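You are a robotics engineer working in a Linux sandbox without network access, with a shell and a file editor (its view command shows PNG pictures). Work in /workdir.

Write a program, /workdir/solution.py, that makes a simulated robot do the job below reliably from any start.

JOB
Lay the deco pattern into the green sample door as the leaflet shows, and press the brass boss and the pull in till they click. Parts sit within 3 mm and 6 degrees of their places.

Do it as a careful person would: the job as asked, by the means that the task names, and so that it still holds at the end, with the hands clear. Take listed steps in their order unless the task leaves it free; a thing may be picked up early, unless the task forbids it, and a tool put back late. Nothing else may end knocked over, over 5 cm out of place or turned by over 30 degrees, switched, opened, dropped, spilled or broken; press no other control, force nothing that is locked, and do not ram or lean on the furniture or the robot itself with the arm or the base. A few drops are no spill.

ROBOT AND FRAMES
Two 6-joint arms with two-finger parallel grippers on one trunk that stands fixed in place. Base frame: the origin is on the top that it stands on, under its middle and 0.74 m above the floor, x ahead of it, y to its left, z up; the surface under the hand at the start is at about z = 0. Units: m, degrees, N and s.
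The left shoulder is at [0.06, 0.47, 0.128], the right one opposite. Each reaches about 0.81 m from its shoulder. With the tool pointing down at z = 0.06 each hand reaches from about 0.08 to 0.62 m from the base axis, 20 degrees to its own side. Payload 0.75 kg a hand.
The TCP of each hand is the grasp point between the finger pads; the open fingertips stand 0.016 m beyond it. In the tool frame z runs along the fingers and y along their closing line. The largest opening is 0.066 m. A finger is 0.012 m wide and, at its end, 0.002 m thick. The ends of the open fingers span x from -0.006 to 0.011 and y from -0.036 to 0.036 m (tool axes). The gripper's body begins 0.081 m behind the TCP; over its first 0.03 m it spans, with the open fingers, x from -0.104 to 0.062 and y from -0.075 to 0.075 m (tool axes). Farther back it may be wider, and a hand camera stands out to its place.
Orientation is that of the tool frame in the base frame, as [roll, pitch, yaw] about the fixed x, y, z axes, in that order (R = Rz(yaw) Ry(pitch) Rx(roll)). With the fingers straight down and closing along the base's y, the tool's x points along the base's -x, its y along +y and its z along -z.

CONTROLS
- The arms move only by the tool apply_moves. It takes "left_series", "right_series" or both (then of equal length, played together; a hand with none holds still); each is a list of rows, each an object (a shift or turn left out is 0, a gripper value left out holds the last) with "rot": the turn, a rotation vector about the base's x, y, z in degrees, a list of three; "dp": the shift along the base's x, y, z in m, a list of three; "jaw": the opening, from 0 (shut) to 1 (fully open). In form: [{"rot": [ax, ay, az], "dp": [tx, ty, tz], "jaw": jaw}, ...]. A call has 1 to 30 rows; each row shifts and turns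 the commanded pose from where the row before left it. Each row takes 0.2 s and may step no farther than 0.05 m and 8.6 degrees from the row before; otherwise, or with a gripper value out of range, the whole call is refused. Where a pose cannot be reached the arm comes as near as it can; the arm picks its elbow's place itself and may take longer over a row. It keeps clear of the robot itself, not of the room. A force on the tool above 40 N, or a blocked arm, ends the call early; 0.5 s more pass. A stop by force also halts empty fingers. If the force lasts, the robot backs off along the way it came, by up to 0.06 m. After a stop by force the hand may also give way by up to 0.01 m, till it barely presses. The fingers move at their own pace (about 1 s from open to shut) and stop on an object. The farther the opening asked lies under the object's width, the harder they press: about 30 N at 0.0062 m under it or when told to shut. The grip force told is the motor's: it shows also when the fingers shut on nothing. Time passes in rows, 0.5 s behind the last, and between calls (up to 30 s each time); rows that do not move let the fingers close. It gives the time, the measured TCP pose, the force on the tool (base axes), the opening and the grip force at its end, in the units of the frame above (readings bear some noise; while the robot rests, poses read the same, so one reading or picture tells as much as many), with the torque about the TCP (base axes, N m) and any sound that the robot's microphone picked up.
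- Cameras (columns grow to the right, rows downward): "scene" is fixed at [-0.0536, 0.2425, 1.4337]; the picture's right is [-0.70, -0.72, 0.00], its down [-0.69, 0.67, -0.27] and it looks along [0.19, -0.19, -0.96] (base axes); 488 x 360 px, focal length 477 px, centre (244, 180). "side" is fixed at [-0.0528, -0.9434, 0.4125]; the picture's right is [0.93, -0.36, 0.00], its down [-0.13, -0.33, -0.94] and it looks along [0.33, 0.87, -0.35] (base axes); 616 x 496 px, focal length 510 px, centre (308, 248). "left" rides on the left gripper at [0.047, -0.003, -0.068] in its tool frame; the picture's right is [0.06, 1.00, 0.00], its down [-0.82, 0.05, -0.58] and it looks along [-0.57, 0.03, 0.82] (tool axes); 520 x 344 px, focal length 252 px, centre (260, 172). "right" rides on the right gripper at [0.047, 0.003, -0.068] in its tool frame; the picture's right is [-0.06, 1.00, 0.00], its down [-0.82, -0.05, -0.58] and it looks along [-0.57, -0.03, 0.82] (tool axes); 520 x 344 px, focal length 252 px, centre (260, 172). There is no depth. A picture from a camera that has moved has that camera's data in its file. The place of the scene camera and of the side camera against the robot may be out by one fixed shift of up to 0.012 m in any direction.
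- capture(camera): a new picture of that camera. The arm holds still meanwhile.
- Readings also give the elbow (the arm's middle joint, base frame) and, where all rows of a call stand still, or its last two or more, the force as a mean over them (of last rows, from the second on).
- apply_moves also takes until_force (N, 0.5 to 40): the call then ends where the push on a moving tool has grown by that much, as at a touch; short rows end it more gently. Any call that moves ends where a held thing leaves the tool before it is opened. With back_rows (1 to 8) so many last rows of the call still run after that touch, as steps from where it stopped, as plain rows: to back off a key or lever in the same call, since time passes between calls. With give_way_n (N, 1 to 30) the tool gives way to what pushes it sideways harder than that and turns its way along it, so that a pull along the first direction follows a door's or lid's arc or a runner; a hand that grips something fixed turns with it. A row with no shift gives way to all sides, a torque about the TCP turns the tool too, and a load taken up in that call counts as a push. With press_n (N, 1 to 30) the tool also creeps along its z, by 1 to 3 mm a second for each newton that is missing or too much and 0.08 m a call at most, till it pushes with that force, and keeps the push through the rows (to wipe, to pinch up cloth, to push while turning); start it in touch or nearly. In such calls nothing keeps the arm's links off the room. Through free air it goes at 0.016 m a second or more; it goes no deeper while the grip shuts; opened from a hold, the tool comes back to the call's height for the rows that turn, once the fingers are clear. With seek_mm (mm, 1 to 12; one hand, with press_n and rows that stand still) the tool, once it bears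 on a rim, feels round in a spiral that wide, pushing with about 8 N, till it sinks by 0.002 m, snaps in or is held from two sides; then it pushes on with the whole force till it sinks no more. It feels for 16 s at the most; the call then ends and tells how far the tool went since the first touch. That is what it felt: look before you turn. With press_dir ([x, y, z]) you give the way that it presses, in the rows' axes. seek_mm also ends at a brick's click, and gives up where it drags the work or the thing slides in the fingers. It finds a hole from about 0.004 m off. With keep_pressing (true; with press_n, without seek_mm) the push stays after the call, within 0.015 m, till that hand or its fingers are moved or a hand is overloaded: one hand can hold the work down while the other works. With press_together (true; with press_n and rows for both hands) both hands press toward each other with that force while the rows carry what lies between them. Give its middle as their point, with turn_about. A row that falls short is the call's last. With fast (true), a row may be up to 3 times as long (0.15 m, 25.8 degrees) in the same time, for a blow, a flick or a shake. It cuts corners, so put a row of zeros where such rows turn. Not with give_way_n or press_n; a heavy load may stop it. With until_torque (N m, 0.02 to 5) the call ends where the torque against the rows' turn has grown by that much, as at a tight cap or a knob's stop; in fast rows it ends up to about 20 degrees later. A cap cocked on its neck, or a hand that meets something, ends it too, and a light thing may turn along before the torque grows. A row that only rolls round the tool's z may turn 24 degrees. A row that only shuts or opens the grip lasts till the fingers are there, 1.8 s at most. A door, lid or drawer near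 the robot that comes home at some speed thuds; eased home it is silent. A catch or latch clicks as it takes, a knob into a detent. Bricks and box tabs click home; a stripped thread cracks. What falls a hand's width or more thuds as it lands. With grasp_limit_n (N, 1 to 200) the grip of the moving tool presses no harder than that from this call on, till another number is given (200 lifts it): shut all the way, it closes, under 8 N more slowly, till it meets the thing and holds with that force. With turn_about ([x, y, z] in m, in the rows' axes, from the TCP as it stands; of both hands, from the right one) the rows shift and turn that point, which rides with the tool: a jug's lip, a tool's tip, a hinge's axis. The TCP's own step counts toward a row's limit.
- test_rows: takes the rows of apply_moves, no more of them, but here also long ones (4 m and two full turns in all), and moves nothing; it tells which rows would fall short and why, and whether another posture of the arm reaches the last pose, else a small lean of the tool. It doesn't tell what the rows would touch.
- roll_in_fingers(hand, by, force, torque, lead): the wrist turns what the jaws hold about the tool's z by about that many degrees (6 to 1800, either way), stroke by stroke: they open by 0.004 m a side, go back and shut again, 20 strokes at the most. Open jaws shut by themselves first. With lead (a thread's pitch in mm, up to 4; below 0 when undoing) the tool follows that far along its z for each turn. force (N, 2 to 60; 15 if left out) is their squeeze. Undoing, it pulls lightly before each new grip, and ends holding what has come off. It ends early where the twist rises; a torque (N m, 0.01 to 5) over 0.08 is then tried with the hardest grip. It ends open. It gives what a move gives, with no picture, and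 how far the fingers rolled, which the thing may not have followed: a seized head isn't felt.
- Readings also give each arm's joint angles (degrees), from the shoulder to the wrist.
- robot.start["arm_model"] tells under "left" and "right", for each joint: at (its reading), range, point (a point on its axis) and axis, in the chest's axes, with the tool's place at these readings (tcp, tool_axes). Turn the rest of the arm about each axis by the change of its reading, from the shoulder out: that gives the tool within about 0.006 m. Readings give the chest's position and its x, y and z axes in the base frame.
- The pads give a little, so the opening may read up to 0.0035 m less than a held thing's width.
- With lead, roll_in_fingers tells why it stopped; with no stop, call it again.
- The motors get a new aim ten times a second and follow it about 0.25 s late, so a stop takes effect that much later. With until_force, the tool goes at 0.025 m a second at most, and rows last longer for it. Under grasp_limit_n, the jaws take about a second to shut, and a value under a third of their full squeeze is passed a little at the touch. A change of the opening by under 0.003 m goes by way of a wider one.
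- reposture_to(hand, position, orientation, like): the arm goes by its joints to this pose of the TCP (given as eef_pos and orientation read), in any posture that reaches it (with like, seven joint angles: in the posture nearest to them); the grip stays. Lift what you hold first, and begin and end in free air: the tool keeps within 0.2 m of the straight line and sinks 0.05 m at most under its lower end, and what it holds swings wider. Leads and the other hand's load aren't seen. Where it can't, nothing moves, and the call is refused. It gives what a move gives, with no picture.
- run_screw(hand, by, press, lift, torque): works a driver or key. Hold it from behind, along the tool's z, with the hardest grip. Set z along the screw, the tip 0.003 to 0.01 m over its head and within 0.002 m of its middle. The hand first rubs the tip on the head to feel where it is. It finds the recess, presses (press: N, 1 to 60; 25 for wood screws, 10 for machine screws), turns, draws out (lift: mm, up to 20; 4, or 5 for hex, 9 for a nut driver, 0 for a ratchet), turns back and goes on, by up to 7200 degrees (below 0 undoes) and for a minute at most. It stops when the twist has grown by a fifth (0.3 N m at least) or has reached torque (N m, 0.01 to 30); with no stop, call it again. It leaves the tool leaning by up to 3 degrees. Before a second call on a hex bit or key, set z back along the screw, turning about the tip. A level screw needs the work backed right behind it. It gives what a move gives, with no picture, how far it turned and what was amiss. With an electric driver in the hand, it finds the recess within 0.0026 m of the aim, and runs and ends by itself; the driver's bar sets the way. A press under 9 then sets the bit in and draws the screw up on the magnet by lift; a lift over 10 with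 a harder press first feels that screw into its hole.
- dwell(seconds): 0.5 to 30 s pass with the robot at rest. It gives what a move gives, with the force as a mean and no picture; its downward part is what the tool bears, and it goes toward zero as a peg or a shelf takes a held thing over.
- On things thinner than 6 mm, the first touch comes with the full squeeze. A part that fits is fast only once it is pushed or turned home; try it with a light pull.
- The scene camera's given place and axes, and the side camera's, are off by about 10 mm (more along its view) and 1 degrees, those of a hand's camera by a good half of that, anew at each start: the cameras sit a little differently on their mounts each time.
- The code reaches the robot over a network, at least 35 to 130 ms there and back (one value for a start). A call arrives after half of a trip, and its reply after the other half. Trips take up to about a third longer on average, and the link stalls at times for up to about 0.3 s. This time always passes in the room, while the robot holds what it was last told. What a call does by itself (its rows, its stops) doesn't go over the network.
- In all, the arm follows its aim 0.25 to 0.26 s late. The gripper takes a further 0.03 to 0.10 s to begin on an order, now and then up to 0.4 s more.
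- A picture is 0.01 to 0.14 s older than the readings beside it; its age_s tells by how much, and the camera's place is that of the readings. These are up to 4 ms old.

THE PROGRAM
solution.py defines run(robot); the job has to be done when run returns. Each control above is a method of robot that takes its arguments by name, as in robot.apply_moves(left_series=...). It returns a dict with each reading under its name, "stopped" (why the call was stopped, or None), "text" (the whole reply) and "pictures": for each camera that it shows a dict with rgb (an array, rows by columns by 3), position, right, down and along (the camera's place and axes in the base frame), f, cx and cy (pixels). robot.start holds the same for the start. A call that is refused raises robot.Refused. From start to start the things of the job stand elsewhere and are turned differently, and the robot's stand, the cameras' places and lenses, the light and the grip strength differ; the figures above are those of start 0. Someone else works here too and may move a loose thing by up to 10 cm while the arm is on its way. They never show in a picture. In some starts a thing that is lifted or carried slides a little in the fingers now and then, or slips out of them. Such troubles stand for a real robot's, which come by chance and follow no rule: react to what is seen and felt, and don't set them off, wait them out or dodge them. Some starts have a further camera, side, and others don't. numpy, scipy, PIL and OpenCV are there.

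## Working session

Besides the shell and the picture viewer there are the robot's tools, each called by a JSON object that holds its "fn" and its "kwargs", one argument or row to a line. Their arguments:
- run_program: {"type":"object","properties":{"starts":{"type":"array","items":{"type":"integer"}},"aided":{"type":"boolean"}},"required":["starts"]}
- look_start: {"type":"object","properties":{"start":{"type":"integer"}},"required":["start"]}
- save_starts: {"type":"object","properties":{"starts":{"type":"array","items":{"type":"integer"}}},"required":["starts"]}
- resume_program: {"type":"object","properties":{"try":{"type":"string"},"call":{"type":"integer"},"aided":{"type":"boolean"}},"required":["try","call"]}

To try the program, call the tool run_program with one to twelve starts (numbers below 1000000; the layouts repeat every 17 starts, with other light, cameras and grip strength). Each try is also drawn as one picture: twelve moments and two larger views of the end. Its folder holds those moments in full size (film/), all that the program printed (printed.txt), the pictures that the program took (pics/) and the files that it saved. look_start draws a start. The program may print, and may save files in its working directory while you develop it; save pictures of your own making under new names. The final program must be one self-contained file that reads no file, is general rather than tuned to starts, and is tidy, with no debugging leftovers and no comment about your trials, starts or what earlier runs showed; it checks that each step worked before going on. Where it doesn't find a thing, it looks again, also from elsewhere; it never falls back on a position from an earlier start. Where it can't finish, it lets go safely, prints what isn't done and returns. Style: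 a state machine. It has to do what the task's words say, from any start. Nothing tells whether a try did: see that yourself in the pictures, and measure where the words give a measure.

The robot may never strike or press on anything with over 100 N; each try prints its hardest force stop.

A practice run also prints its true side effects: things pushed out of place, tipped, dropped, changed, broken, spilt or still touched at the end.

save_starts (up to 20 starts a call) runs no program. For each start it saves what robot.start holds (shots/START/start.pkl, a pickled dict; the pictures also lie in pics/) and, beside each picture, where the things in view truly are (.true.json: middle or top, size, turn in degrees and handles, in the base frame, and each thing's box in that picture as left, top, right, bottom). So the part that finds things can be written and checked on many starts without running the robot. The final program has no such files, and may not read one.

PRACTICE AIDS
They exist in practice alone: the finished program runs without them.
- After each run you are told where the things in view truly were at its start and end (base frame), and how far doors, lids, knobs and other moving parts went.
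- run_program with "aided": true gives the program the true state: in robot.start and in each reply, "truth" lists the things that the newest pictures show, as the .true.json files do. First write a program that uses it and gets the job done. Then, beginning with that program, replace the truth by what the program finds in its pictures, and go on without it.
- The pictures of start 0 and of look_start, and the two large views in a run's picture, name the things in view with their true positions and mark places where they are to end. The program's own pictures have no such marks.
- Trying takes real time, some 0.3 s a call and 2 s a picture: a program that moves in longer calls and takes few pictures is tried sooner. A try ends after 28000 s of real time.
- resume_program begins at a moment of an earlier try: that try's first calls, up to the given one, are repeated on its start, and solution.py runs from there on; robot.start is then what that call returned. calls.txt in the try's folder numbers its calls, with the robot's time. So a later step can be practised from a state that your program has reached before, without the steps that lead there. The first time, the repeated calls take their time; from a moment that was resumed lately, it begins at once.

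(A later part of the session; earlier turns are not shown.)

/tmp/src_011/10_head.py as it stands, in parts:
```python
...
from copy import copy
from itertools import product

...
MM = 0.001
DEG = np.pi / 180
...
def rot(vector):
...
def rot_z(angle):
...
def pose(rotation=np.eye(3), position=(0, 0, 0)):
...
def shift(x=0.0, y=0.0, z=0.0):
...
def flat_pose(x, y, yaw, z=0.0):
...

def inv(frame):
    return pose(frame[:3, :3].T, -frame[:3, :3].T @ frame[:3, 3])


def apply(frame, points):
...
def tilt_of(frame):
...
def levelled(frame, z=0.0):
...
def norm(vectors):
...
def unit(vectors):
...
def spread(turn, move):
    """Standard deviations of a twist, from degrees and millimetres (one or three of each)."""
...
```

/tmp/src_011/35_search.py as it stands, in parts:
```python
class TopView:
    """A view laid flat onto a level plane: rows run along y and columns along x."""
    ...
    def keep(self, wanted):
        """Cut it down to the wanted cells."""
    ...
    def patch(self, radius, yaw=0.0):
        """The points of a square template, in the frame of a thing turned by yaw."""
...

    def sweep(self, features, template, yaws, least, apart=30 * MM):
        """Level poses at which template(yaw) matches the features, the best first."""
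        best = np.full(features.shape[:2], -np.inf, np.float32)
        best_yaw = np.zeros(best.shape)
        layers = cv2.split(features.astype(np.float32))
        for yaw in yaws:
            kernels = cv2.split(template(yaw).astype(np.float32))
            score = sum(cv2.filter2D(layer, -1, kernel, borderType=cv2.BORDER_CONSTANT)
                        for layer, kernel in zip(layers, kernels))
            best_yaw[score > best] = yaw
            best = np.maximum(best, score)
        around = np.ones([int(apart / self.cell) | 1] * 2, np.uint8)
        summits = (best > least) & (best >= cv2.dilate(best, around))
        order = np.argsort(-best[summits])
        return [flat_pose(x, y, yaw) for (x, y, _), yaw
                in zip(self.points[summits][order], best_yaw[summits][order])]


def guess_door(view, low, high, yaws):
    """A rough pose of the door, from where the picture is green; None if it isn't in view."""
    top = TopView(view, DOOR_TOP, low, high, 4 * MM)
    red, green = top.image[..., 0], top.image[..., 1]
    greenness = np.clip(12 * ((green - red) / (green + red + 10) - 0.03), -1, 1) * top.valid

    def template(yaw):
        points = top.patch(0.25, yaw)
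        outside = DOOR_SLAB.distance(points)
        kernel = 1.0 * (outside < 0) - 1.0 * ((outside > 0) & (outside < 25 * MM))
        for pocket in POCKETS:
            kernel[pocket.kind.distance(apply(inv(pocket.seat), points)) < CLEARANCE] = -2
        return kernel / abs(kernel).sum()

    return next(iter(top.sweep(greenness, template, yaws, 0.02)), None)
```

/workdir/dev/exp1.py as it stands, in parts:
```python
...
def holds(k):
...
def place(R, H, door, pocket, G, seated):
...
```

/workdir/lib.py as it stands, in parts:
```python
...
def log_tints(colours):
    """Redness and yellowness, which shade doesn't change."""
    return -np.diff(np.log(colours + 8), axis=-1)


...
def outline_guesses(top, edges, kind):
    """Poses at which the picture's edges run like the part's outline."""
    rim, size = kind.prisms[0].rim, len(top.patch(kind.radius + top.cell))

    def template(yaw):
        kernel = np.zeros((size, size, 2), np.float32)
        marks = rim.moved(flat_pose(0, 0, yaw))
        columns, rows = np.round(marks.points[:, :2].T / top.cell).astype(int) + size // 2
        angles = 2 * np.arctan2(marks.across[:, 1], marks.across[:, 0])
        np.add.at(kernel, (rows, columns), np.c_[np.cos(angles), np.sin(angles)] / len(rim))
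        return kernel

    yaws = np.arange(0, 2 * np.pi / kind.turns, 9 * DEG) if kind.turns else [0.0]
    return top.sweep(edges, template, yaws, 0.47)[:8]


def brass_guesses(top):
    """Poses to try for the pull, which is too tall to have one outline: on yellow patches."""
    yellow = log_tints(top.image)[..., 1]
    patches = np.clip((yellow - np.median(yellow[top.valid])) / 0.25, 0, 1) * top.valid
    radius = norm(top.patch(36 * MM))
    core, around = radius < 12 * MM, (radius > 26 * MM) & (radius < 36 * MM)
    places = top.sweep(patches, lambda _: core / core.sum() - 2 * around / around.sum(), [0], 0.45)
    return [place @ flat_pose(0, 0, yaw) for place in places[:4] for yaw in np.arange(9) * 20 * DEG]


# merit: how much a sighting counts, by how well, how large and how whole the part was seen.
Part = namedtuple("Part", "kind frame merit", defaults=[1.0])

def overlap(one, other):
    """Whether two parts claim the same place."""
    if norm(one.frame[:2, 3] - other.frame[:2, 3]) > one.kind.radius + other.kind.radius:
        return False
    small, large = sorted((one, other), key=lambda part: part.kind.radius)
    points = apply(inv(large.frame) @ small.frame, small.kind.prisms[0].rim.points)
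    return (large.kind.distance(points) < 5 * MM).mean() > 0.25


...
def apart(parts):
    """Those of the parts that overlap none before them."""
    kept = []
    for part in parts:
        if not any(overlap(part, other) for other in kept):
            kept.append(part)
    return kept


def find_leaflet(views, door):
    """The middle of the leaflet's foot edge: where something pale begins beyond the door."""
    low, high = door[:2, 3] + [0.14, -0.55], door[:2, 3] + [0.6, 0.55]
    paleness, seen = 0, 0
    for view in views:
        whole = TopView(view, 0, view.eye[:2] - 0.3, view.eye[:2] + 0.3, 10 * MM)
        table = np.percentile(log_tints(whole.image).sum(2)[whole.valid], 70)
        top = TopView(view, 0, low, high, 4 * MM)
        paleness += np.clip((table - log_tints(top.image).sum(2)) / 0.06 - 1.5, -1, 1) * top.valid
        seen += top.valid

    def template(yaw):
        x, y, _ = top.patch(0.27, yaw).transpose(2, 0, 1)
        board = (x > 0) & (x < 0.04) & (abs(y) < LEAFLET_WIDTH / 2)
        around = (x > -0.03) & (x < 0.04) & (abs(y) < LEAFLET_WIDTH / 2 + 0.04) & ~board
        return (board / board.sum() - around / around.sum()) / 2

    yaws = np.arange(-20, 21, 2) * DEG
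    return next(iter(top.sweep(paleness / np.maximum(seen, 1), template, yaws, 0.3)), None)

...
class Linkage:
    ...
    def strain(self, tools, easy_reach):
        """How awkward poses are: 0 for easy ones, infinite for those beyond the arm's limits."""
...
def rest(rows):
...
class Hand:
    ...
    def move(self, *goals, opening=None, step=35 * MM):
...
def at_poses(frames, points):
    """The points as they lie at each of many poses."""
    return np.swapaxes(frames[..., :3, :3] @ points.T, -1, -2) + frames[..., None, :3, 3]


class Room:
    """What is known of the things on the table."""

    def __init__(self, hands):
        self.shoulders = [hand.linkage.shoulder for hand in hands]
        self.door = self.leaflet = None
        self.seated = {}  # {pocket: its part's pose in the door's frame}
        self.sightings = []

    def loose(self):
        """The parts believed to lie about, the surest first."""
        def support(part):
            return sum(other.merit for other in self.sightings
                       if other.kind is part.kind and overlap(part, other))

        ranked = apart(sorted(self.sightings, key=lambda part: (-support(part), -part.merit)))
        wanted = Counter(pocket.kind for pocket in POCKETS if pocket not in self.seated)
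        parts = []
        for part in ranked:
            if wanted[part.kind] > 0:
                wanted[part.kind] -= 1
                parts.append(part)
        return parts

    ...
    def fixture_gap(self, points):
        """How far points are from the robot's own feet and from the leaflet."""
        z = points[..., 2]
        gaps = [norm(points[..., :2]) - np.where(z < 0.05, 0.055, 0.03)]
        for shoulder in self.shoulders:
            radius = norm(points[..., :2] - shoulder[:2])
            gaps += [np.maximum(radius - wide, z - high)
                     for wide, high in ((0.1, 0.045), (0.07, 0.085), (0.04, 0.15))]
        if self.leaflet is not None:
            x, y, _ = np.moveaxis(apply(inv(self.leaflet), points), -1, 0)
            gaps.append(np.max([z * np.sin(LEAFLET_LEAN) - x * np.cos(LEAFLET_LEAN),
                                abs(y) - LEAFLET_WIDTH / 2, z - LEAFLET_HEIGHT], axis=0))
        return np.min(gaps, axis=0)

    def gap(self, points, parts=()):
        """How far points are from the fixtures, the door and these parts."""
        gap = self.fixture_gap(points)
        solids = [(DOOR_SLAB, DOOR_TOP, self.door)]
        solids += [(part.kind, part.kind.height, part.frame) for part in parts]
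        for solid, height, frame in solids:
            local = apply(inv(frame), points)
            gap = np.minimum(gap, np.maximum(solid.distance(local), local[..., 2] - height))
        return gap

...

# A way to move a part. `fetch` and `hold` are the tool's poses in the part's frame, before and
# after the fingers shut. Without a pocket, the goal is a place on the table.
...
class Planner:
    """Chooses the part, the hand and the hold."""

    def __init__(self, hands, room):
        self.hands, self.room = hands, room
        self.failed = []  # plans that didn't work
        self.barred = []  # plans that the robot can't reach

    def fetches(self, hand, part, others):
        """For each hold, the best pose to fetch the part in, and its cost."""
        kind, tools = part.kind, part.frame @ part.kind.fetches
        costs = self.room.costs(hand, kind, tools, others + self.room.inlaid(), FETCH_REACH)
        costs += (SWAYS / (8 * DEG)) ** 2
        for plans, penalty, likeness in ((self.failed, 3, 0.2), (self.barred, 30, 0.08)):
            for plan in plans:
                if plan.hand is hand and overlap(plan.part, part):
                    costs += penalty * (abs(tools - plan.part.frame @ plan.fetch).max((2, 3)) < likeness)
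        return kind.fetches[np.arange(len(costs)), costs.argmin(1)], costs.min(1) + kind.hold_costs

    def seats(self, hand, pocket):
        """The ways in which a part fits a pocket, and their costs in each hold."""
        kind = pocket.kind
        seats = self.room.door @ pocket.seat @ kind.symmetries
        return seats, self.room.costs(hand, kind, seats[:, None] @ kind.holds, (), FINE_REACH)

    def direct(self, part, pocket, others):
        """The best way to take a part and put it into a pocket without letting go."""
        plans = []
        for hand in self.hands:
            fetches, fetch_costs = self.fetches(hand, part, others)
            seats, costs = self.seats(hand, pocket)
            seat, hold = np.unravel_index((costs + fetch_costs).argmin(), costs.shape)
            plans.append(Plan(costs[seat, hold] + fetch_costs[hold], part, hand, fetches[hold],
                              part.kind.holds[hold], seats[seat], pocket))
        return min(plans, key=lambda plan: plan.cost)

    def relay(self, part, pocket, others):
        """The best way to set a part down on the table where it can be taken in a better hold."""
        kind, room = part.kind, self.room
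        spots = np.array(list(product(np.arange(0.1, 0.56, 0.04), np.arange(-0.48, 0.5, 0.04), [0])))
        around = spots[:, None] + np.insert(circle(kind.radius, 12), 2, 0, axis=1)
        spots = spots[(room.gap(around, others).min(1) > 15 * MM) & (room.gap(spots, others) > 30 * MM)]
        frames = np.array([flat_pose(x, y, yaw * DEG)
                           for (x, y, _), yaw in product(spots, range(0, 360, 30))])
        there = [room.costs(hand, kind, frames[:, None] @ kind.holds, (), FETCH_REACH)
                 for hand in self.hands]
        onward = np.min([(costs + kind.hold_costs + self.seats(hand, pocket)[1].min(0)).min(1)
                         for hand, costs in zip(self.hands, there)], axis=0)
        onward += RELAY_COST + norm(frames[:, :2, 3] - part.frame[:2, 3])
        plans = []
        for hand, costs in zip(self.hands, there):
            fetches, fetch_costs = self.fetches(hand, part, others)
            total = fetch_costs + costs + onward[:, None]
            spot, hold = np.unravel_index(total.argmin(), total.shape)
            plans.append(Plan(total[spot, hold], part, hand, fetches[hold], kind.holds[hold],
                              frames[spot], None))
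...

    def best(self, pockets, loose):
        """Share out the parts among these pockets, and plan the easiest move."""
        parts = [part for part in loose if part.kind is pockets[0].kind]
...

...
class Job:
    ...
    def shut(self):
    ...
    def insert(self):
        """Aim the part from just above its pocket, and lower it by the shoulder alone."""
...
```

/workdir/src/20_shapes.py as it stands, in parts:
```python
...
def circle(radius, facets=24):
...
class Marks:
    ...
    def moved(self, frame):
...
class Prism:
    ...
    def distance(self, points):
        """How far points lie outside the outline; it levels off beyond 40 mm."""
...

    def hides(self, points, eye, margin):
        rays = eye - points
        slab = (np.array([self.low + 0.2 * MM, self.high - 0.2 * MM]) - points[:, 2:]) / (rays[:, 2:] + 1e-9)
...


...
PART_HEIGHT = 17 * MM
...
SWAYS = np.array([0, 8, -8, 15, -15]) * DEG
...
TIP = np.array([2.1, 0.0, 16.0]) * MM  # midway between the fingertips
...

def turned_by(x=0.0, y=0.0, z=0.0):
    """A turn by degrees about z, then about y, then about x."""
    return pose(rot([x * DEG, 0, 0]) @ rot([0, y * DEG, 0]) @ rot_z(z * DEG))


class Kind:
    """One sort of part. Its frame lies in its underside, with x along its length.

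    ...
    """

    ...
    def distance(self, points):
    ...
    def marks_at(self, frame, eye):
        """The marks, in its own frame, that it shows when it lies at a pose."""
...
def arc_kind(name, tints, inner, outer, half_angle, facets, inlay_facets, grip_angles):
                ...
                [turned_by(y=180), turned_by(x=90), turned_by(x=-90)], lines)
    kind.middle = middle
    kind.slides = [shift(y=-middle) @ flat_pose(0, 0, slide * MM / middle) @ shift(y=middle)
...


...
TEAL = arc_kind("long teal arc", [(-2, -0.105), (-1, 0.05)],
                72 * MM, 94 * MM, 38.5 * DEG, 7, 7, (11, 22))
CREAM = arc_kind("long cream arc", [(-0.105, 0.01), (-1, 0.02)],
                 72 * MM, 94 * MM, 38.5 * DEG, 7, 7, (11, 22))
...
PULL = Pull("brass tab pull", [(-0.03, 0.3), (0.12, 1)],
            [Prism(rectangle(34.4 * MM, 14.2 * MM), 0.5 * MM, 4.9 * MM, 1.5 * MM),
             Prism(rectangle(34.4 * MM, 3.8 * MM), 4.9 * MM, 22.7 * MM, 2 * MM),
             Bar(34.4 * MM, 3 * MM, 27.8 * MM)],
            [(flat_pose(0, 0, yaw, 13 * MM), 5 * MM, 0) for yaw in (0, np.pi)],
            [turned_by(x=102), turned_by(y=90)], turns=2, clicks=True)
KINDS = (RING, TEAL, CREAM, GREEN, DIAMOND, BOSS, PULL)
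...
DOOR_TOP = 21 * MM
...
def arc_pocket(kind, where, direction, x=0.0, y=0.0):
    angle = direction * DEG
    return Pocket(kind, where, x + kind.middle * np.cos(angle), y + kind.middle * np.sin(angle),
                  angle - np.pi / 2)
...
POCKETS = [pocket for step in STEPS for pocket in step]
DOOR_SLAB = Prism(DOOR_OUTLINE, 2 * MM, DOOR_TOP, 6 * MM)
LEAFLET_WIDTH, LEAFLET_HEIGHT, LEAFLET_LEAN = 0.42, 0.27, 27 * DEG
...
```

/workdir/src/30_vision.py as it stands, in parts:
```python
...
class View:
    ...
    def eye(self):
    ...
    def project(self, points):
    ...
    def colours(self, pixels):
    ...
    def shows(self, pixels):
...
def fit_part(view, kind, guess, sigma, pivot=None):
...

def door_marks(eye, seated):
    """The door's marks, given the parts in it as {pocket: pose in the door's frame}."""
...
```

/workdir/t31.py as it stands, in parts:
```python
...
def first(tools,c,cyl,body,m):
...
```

```bash
cd /workdir && cat > src/36_parts.py <<'E'


def log_tints(colours):
    """Redness and yellowness, which shade doesn't change."""
    return -np.diff(np.log(colours + 8), axis=-1)


def colour_suits(view, kind, frame, table=None):
    """Whether what lies there has the part's colour, against the table's tint (else its surround's)."""
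    xs, ys = np.meshgrid(*[np.linspace(-1, 1, 61) * (kind.radius + 30 * MM)] * 2)
    points = np.c_[xs.ravel(), ys.ravel(), np.full(xs.size, PART_HEIGHT if table is None else 9 * MM)]
    outside = kind.distance(points)
    pixels = view.project(apply(frame, points))
    tints, shown = log_tints(view.colours(pixels[None])[0]), view.shows(pixels)
    inner, outer = shown & (outside < -2 * MM), shown & (outside > 15 * MM) & (outside < 35 * MM)
    if not inner.any() or not outer.any():
        return False
    tint = np.median(tints[inner], 0) - (np.median(tints[outer], 0) if table is None else table)
    return all(low < value < high for value, (low, high) in zip(tint, kind.tints))


def outline_guesses(top, edges, kind):
    """Poses at which the picture's edges run like the part's outline."""
    def template(yaw):
        rim = kind.prisms[0].rim.moved(flat_pose(0, 0, yaw))
        return top.edge_template(rim.points, rim.along, kind.radius)

    yaws = np.arange(0, 2 * np.pi / kind.turns, 9 * DEG) if kind.turns else [0.0]
    return [frame for _, frame in top.sweep(edges, template, yaws, 0.47)[:8]]


def brass_guesses(top):
    """Poses to try for the pull, which is too tall to have one outline: on yellow patches."""
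    yellow = log_tints(top.image)[..., 1]
    patches = np.clip((yellow - np.median(yellow[top.valid])) / 0.25, 0, 1) * top.valid
    radius = norm(top.patch(36 * MM))
    core, around = radius < 12 * MM, (radius > 26 * MM) & (radius < 36 * MM)
    places = top.sweep(patches, lambda _: core / core.sum() - 2 * around / around.sum(), [0], 0.45)
    return [place @ flat_pose(0, 0, yaw) for _, place in places[:4] for yaw in np.arange(9) * 20 * DEG]


# merit: how much a sighting counts, by how well, how large and how whole the part was seen.
Part = namedtuple("Part", "kind frame merit", defaults=[5.0])


def sighting(view, kind, fit):
    """The part that a fit shows, or None if the fit is poor."""
    whole = min(fit.count / len(kind.marks_at(fit.frame, view.eye)), 1)
    if fit.quality < 0.5 or whole < 0.7:
        return None
    size = min(7 * kind.radius / norm(view.eye - fit.frame[:3, 3]), 2)
    frame = levelled(fit.frame) if lies_ready(fit.frame) else fit.frame
    return Part(kind, frame, (fit.quality - 0.48) * whole ** 3 * size)


def lies_ready(frame):
    """Whether a part lies face up and flat on the table."""
    return frame[2, 2] > np.cos(5 * DEG) and frame[2, 3] < 9 * MM


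def overlap(one, other):
    """Whether two parts claim the same place."""
    if norm(one.frame[:3, 3] - other.frame[:3, 3]) > one.kind.radius + other.kind.radius:
        return False
    large, small = sorted((one, other), key=lambda part: (tilt_of(part.frame) > 1, -part.kind.radius))
    points = apply(inv(large.frame) @ small.frame, small.kind.prisms[0].rim.points)
    return (large.kind.gap(points) < 5 * MM).mean() > 0.25


def apart(parts):
    """Those of the parts that overlap none before them."""
    kept = []
    for part in parts:
        if not any(overlap(part, other) for other in kept):
            kept.append(part)
    return kept


def table_below(view, room, cell):
    reach = view.eye[2] + 0.1
    top = TopView(view, PART_HEIGHT, view.eye[:2] - reach, view.eye[:2] + reach, cell)
    top.keep(room.is_open_table(top.points) & (norm(top.points[..., :2] - view.eye[:2]) < reach))
    return top


def find_parts(view, room):
    """The parts that lie face up on the table below a camera."""
    top = table_below(view, room, 2.5 * MM)
    if not top.valid.any():
        return []
    edges, guesses, found, sure = top.edges(), {}, [], []
    for kind in KINDS:
        shape = TEAL if kind is CREAM else kind
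        if shape not in guesses:
            guesses[shape] = brass_guesses(top) if kind is PULL else outline_guesses(top, edges, shape)
        for guess in guesses[shape]:
            taken = any(overlap(Part(kind, guess), part) for part in sure)
            if taken or not colour_suits(view, kind, guess):
                continue
            fit = fit_part(view, kind, guess, spread([0.3, 0.3, 6], [3, 3, 2]))
            part = sighting(view, kind, fit)
            found += [part] if part else []
            sure += [part] if part and fit.quality > 0.68 else []
    return apart(sorted(found, key=lambda part: -part.merit))


def resting_guesses(view, kind, spot):
    """Scored poses near a spot at which the picture's edges run like the part's, however it lies."""
    level, reach = spot[2] + 12 * MM, kind.radius + 45 * MM
    top = TopView(view, level, spot[:2] - reach, spot[:2] + reach, 2.5 * MM)
    edges = top.edges()

    def laid_flat(points):
        return view.eye + (points - view.eye) * (level - view.eye[2]) / (points[:, 2:] - view.eye[2])

    def template(rest, yaw):
        frame = shift(*spot) @ flat_pose(0, 0, yaw) @ rest
        marks = kind.marks_at(frame, view.eye).moved(frame)
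        points = laid_flat(marks.points)
        return top.edge_template(points - spot, laid_flat(marks.points + MM * marks.along) - points, reach)

    return [(score, shift(z=spot[2]) @ frame @ rest) for rest in kind.rests
            for score, frame in top.sweep(edges, partial(template, rest), np.arange(36) * 10 * DEG, 0.35)
            if norm(frame[:2, 3] - spot[:2]) < 60 * MM]


def find_fallen(view, room, kind):
    """The parts of one kind below a camera that lie in any way, on the table or on the door."""
    top = table_below(view, room, 10 * MM)
    if not top.valid.any():
        return []
    table = np.median(log_tints(top.image[top.valid]), axis=0)
    guesses = []
    for x, y, z in product(*[np.arange(-5, 6) * 70 * MM] * 2, (0, DOOR_TOP)):
        spot = np.r_[view.eye[:2] + (x, y), z]
        off_door = DOOR_SLAB.distance(apply(inv(room.door), spot))
        possible = off_door < 35 * MM if z else off_door > -35 * MM
        if possible and np.hypot(x, y) < view.eye[2] and view.shows(view.project(spot)):
            guesses += resting_guesses(view, kind, spot)

    def is_free(frame):
        taken = any(overlap(Part(kind, frame), part) for part in room.inlaid() if part.kind is kind)
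        return not taken and room.gap(apply(frame, kind.corners)).min() > -12 * MM

    frames = (frame for _, frame in sorted(guesses, key=lambda guess: -guess[0]))
    fits = [fit_part(view, kind, frame, spread([8, 8, 5], [3, 3, 6]), shift(*kind.middle_at(frame)))
            for frame in islice((frame for frame in frames
                                 if is_free(frame) and colour_suits(view, kind, frame, table)), 40)]
    parts = [sighting(view, kind, fit) for fit in sorted(fits, key=evidence, reverse=True)]
    return apart([part for part in parts if part and is_free(part.frame)])


def find_leaflet(views, door):
    """The middle of the leaflet's foot edge: where something pale begins beyond the door."""
    low, high = door[:2, 3] + [0.14, -0.55], door[:2, 3] + [0.6, 0.55]
    paleness, seen = 0, 0
    for view in views:
        whole = TopView(view, 0, view.eye[:2] - 0.3, view.eye[:2] + 0.3, 10 * MM)
        table = np.percentile(log_tints(whole.image).sum(2)[whole.valid], 70)
        top = TopView(view, 0, low, high, 4 * MM)
        paleness += np.clip((table - log_tints(top.image).sum(2)) / 0.06 - 1.5, -1, 1) * top.valid
        seen += top.valid

    def template(yaw):
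        x, y, _ = top.patch(0.27, yaw).transpose(2, 0, 1)
        board = (x > 0) & (x < 0.04) & (abs(y) < LEAFLET_WIDTH / 2)
        around = (x > -0.03) & (x < 0.04) & (abs(y) < LEAFLET_WIDTH / 2 + 0.04) & ~board
        return (board / board.sum() - around / around.sum()) / 2

    places = top.sweep(paleness / np.maximum(seen, 1), template, np.arange(-20, 21, 2) * DEG, 0.3)
    return places[0][1] if places else None

E
python - <<'E'
p='src/35_search.py';s=open(p).read()
s=s.replace('''    def sweep(self, features, template, yaws, least, apart=30 * MM):
        """Level poses at which template(yaw) matches the features, the best first."""''','''    def edge_template(self, points, along, radius):
        """What edges() gives for lines through these points, none beyond this radius."""
        count = int(radius / self.cell) + 2
        kernel = np.zeros((2 * count + 1, 2 * count + 1, 2), np.float32)
        columns, rows = np.round(points[:, :2].T / self.cell).astype(int).clip(-count, count) + count
        angles, lengths = 2 * np.arctan2(along[:, 1], along[:, 0]), norm(along[:, :2])
        np.add.at(kernel, (rows, columns), -np.c_[np.cos(angles), np.sin(angles)] * lengths[:, None])
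        return kernel / lengths.sum()

    def sweep(self, features, template, yaws, least, apart=30 * MM):
        """Scores and level poses at which template(yaw) matches the features, the best first."""''')
s=s.replace('''        return [flat_pose(x, y, yaw) for (x, y, _), yaw
                in zip(self.points[summits][order], best_yaw[summits][order])]''','''        return [(score, flat_pose(x, y, yaw)) for score, (x, y, _), yaw
                in zip(*(values[summits][order] for values in (best, self.points, best_yaw)))]''')
s=s.replace("    return next(iter(top.sweep(greenness, template, yaws, 0.02)), None)","    places = top.sweep(greenness, template, yaws, 0.02)\n    return places[0][1] if places else None")
open(p,'w').write(s)
p='src/10_head.py';s=open(p).read()
s=s.replace("from itertools import product","from functools import partial\nfrom itertools import islice, product")
s=s.replace('''def inv(frame):''','''def turned_by(x=0.0, y=0.0, z=0.0):
    """A turn by degrees about z, then about y, then about x."""
    return pose(rot([x * DEG, 0, 0]) @ rot([0, y * DEG, 0]) @ rot_z(z * DEG))


def inv(frame):''')
open(p,'w').write(s)
p='src/20_shapes.py';s=open(p).read()
a=s.index('def turned_by');b=s.index('class Kind:');s=s[:a]+s[b:]
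s=s.replace('''    def hides(self, points, eye, margin):
        return np.any(''','''    def gap(self, points):
        """Roughly how far points lie outside the solid."""
        return np.maximum(self.distance(points), abs(points[..., 2] - self.height / 2) - self.height / 2)

    def middle_at(self, frame):
        return apply(frame, self.corners.mean(0))

    def hides(self, points, eye, margin):
        return np.any(''')
s=s.replace("kind.middle = middle","kind.bend = middle").replace("kind.middle * np","kind.bend * np")
open(p,'w').write(s)
p='src/30_vision.py';s=open(p).read()
s=s.replace('''def door_marks(''','''def evidence(fit):
    """For choosing between models: each mark that is borne out counts for one, the others against."""
    return (fit.quality - 0.42) * fit.count


def door_marks(''')
open(p,'w').write(s)
E
cat > src/55_room.py <<'E'


# ------------------------------------------------------------------------- planning

# The gripper's body with its camera, and the fingers, in the tool frame.
BODY_LOW, BODY_HIGH = np.array([-0.104, -0.075, -0.14]), np.array([0.062, 0.075, -0.081])
CAMERA = np.array([0.06, 0, -0.05])
BODY = np.array([*product(*map(np.linspace, BODY_LOW, BODY_HIGH, (4, 4, 2))), CAMERA])
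FINGERS = MM * np.array([(x, side * thick, z) for side in (1, -1) for xs, thick, z in (
    ((-3, 7), 2, 16), ((-7, 9), 6, 6), ((-14, 13), 14, -14)) for x in xs])
SPARE = 20 * MM  # how much wider than a part the fingers open to take it


def finger_points(openings):
    return FINGERS + np.multiply.outer(openings / 2, np.sign(FINGERS) * [0, 1, 0])


def at_poses(frames, points):
    """The points as they lie at each of many poses."""
    return points @ np.swapaxes(frames[..., :3, :3], -1, -2) + frames[..., None, :3, 3]


def gap_between(tools, openings, others, other_openings):
    """How near the fingers and bodies of two grippers come to each other."""
    def one_way(frames, own_openings, openings):
        x, y, z = np.moveaxis(at_poses(frames, finger_points(own_openings)), -1, 0)
        back, out = TIP[2] - z, abs(y) - openings[..., None] / 2
        fingers = np.max([abs(x - TIP[0]) - 6 * MM - 0.3 * back, -out, out - 2 * MM - 0.4 * back, -back], 0)
        body = at_poses(frames, BODY)
        bodies = np.minimum(norm(body - body.clip(BODY_LOW, BODY_HIGH)), norm(body - CAMERA) - 30 * MM)
        return np.minimum(fingers.min(-1), bodies.min(-1) - 20 * MM)

    relative = np.linalg.inv(others) @ tools
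    return np.minimum(one_way(relative, openings, other_openings),
                      one_way(np.linalg.inv(relative), other_openings, openings))


def crowding(gaps):
    """The cost of passing this close to something."""
    return np.where(gaps > 1 * MM, (np.maximum(12 * MM - gaps, 0) / (6 * MM)) ** 2, np.inf)


class Room:
    """What is known of the things on the table."""

    def __init__(self, hands):
        self.shoulders = [hand.linkage.shoulder for hand in hands]
        self.door = self.leaflet = None
        self.seated = {}  # {pocket: its part's pose in the door's frame}
        self.sightings = []
        self.tried = []  # the parts as they lay each time a hand set out for one

    def tries(self, part):
        return sum(other.kind is part.kind and overlap(part, other) for other in self.tried)

    def loose(self):
        """The parts believed to lie about, the surest first."""
        def support(part):
            return sum(other.merit for other in self.sightings
                       if other.kind is part.kind and overlap(part, other))

        ranked = apart(sorted(self.sightings, key=lambda part: (-support(part), -part.merit)))
        wanted = Counter(pocket.kind for pocket in POCKETS if pocket not in self.seated)
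        parts = []
        for part in ranked:
            if wanted[part.kind] > 0 and self.tries(part) < 10:
                wanted[part.kind] -= 1
                parts.append(part)
        return parts

    def missing(self):
        """The kinds of which fewer parts are known than are still needed."""
        wanted = Counter(pocket.kind for pocket in POCKETS if pocket not in self.seated)
        return list(wanted - Counter(part.kind for part in self.loose()))

    def inlaid(self):
        return [Part(pocket.kind, self.door @ frame) for pocket, frame in self.seated.items()]

    def forget(self, part):
        self.sightings = [other for other in self.sightings if not overlap(part, other)]

    def fixture_gap(self, points):
        """How far points are from the robot's own feet and from the leaflet."""
        z = points[..., 2]
        gaps = [norm(points[..., :2]) - np.where(z < 0.05, 0.055, 0.03)]
        for shoulder in self.shoulders:
            radius = norm(points[..., :2] - shoulder[:2])
            gaps += [np.maximum(radius - wide, z - high)
                     for wide, high in ((0.1, 0.045), (0.07, 0.085), (0.04, 0.15))]
        if self.leaflet is not None:
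            x, y, _ = np.moveaxis(apply(inv(self.leaflet), points), -1, 0)
            gaps.append(np.max([z * np.sin(LEAFLET_LEAN) - x * np.cos(LEAFLET_LEAN),
                                abs(y) - LEAFLET_WIDTH / 2, z - LEAFLET_HEIGHT], axis=0))
        return np.min(gaps, axis=0)

    def gap(self, points, parts=()):
        """How far points are from the fixtures, the door and these parts."""
        door = np.maximum(DOOR_SLAB.distance(apply(inv(self.door), points)), points[..., 2] - DOOR_TOP)
        return np.min([self.fixture_gap(points), door]
                      + [part.kind.gap(apply(inv(part.frame), points)) for part in parts], axis=0)

    def is_open_table(self, points):
        level = points * [1, 1, 0]
        return (self.gap(level) > 0) & (points[..., 0] > -0.1) & (abs(points[..., 1]) < 0.72)

    def costs(self, hand, tools, widths, parts, easy_reach):
        """How bad it is for a hand to be at each of these poses, open for a part this wide."""
        costs = hand.linkage.strain(inv(hand.base) @ tools, easy_reach)
        possible = np.isfinite(costs)
        openings = np.broadcast_to(widths + SPARE, costs.shape)[possible]
        body, fingers = at_poses(tools[possible], BODY), at_poses(tools[possible], finger_points(openings))
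        costs[possible] += crowding(np.minimum(
            np.minimum(self.gap(body, parts), body[..., 2]).min(-1) - 8 * MM,
            np.minimum(self.gap(fingers, parts), 3 * fingers[..., 2]).min(-1)))
        return costs


# A way to move a part. `fetch` and `hold` are the tool's poses in the part's frame, before and
# after the fingers shut. The goal is its seat in the pocket, or a place on the table from which
# it is easier to take there, or None if it has to be turned over first.
Plan = namedtuple("Plan", "cost part hand fetch hold width goal pocket relayed")
FETCH_REACH, FINE_REACH = 0.555, 0.525  # up to where the arm is steady enough for either
RELAY_COST = 4.0


def cheapest(plans):
    return min(plans, key=lambda plan: plan.cost)


class Planner:
    """Chooses the part, the hand and the hold."""

    def __init__(self, hands, room):
        self.hands, self.room = hands, room
        self.failed = []  # plans that didn't work
        self.barred = []  # plans that the robot can't reach

    def other(self, hand):
        return self.hands[hand is self.hands[0]]

    def others(self, part):
        return [other for other in self.room.loose() if not overlap(part, other)] + self.room.inlaid()

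    def penalties(self, hand, part, tools):
        """The cost of going for a part much as has been tried in vain."""
        costs = np.zeros(tools.shape[:-2])
        for plans, penalty, likeness in ((self.failed, 3, 0.2), (self.barred, 30, 0.08)):
            for plan in plans:
                if plan.hand is hand and overlap(plan.part, part):
                    costs += penalty * (abs(tools - plan.part.frame @ plan.fetch).max((-1, -2)) < likeness)
        return costs

    def fetches(self, hand, part, grips):
        """For each hold, the best pose to fetch the part in, and its cost."""
        tools = part.frame @ grips.fetches
        costs = self.room.costs(hand, tools, grips.widths[:, None], self.others(part), FETCH_REACH)
        costs += (SWAYS / (8 * DEG)) ** 2 + self.penalties(hand, part, tools)
        costs[tools[..., 2, 2] > -np.cos(55 * DEG)] = np.inf
        return grips.fetches[np.arange(len(costs)), costs.argmin(1)], costs.min(1) + grips.costs

    def seats(self, hand, pocket):
        """The ways in which a part fits a pocket, and their costs in each hold."""
        seats, grips = self.room.door @ pocket.seat @ pocket.kind.symmetries, pocket.kind.grips
        return seats, self.room.costs(hand, seats[:, None] @ grips.holds, grips.widths, (), FINE_REACH)

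    def free_places(self, part):
        """Level poses on the table at which a part is clear of everything else."""
        spots = np.array(list(product(np.arange(0.1, 0.56, 0.04), np.arange(-0.48, 0.5, 0.04), [0])))
        around = spots[:, None] + np.insert(circle(part.kind.radius, 12), 2, 0, axis=1)
        others = self.others(part)
        room = np.minimum(self.room.gap(around, others).min(1), self.room.gap(spots, others) - 15 * MM)
        return np.array([flat_pose(x, y, yaw * DEG) for (x, y, _), yaw
                         in product(spots[room >= min(15 * MM, np.sort(room)[-5])], range(0, 360, 30))])

    def stopovers(self, part, pocket):
        """For each hand and hold: the best place to set a part down, and the cost from there on."""
        frames, grips = self.free_places(part), part.kind.grips
        there = {hand: self.room.costs(hand, frames[:, None] @ grips.holds, grips.widths, (), FETCH_REACH)
                 for hand in self.hands}
        onward = np.min([(costs + grips.costs + self.seats(hand, pocket)[1].min(0)).min(1)
                         for hand, costs in there.items()], axis=0)
        onward = np.minimum(onward, 50) + RELAY_COST + norm(frames[:, :2, 3] - part.frame[:2, 3])
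        totals = {hand: costs + onward[:, None] for hand, costs in there.items()}
        return {hand: (frames[total.argmin(0)], total.min(0)) for hand, total in totals.items()}

    def direct(self, part, pocket):
        """The best way to take a part and put it into a pocket without letting go."""
        plans, grips = [], part.kind.grips
        for hand in self.hands:
            fetches, fetch_costs = self.fetches(hand, part, grips)
            seats, costs = self.seats(hand, pocket)
            seat, hold = np.unravel_index((costs + fetch_costs).argmin(), costs.shape)
            plans.append(Plan(costs[seat, hold] + fetch_costs[hold], part, hand, fetches[hold],
                              grips.holds[hold], grips.widths[hold], seats[seat], pocket, False))
        return cheapest(plans)

    def relay(self, part, pocket):
        """The best way to set a part down on the table where it can be taken in a better hold."""
        plans, grips = [], part.kind.grips
        for hand, (places, costs) in self.stopovers(part, pocket).items():
            fetches, fetch_costs = self.fetches(hand, part, grips)
            hold = (costs + fetch_costs).argmin()
            plans.append(Plan(costs[hold] + fetch_costs[hold], part, hand, fetches[hold],
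                              grips.holds[hold], grips.widths[hold], places[hold], pocket, True))
        return cheapest(plans)

    def meetings(self, giver, kind, hold, width):
        """Poses in the air at which the other hand can take a held part, and their costs in each hold.

        The two tools point down and toward each other, like the arms of a V."""
        grips = kind.grips
        down, across = (unit(hold[:3, 2] + sign * grips.holds[:, :3, 2]) for sign in (1, -1))
        axes = np.tile(np.eye(4), (len(down), 1, 1))
        axes[:, :3, :3] = np.stack([np.cross(down, across) * -giver.sign, across * -giver.sign, -down], 1)
        frames = np.array([shift(x, 0, z) @ turned_by(y=tip) @ axes for x, z, tip
                           in product((0.22, 0.3), (0.2, 0.27, 0.34), (-15, 0, 15))])
        costs = (self.room.costs(giver, frames @ hold, width, (), FINE_REACH) + 5 * frames[..., 2, 3]
                 + self.room.costs(self.other(giver), frames @ grips.holds, grips.widths, (), FINE_REACH))
        gaps = gap_between(hold, width + 6 * MM, grips.holds, grips.widths + SPARE)
        return frames, costs + 2 * crowding(gaps) + grips.costs / 2

    def turn_over(self, part, pocket):
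        """The best way to pick up a part that isn't face up, so that the other hand can take it."""
        plans, grips = [], part.kind.odd_grips
        for hand in self.hands:
            fetches, costs = self.fetches(hand, part, grips)
            for hold in np.argsort(costs)[:12]:
                meeting = self.meetings(hand, part.kind, grips.holds[hold], grips.widths[hold])[1].min()
                plans.append(Plan(costs[hold] + meeting + 2 * RELAY_COST, part, hand, fetches[hold],
                                  grips.holds[hold], grips.widths[hold], None, pocket, True))
        return cheapest(plans)

    def take_over(self, plan, held, spurned):
        """The other hand's plan for taking a held part, with that part at the pose where they meet."""
        kind, taker, grips = plan.part.kind, self.other(plan.hand), plan.part.kind.grips
        frames, costs = self.meetings(plan.hand, kind, inv(held), plan.width)
        places, onward = self.stopovers(plan.part, plan.pocket)[taker]
        for earlier in spurned:
            onward = onward + 4 * (abs(grips.holds - earlier).max((1, 2)) < 0.2)
        meeting, hold = np.unravel_index((costs + onward).argmin(), costs.shape)
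        return Plan(costs[meeting, hold] + onward[hold], Part(kind, frames[meeting, hold]), taker,
                    grips.holds[hold], grips.holds[hold], grips.widths[hold], places[hold], plan.pocket, True)

    def put_aside(self, plan, held):
        """Where to set down a held part, the same way up as it lay."""
        kind = plan.part.kind
        rests = kind.rests + [rest @ kind.flip for rest in kind.rests[2:]]
        frames = self.free_places(plan.part) @ max(rests, key=lambda rest: rest[2, :3] @ plan.part.frame[2, :3])
        costs = self.room.costs(plan.hand, frames @ inv(held), plan.width, (), FINE_REACH)
        return frames[(costs + norm(frames[:, :2, 3] - plan.part.frame[:2, 3])).argmin()]

    def best(self, pockets, parts):
        """Share out the parts among these pockets, and plan the easiest move."""
        plans = [[self.direct(part, pocket) for pocket in pockets] for part in parts]
        costs = np.array([[min(plan.cost, 20) + norm(plan.goal[:2, 3] - plan.part.frame[:2, 3])
                           for plan in line] for line in plans])
        tries = [self.room.tries(part) for part in parts]
        part, pocket = min(zip(*linear_sum_assignment(costs)),
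                           key=lambda pair: costs[pair] + 2 * max(tries[pair[0]] - 2, 0))
        plan, part, pocket = plans[part][pocket], parts[part], pockets[pocket]
        if plan.cost > RELAY_COST + 4:
            plan = cheapest([plan, self.relay(part, pocket)])
        return plan if np.isfinite(plan.cost) else self.turn_over(part, pocket)
E
```

```text
(no output)
```

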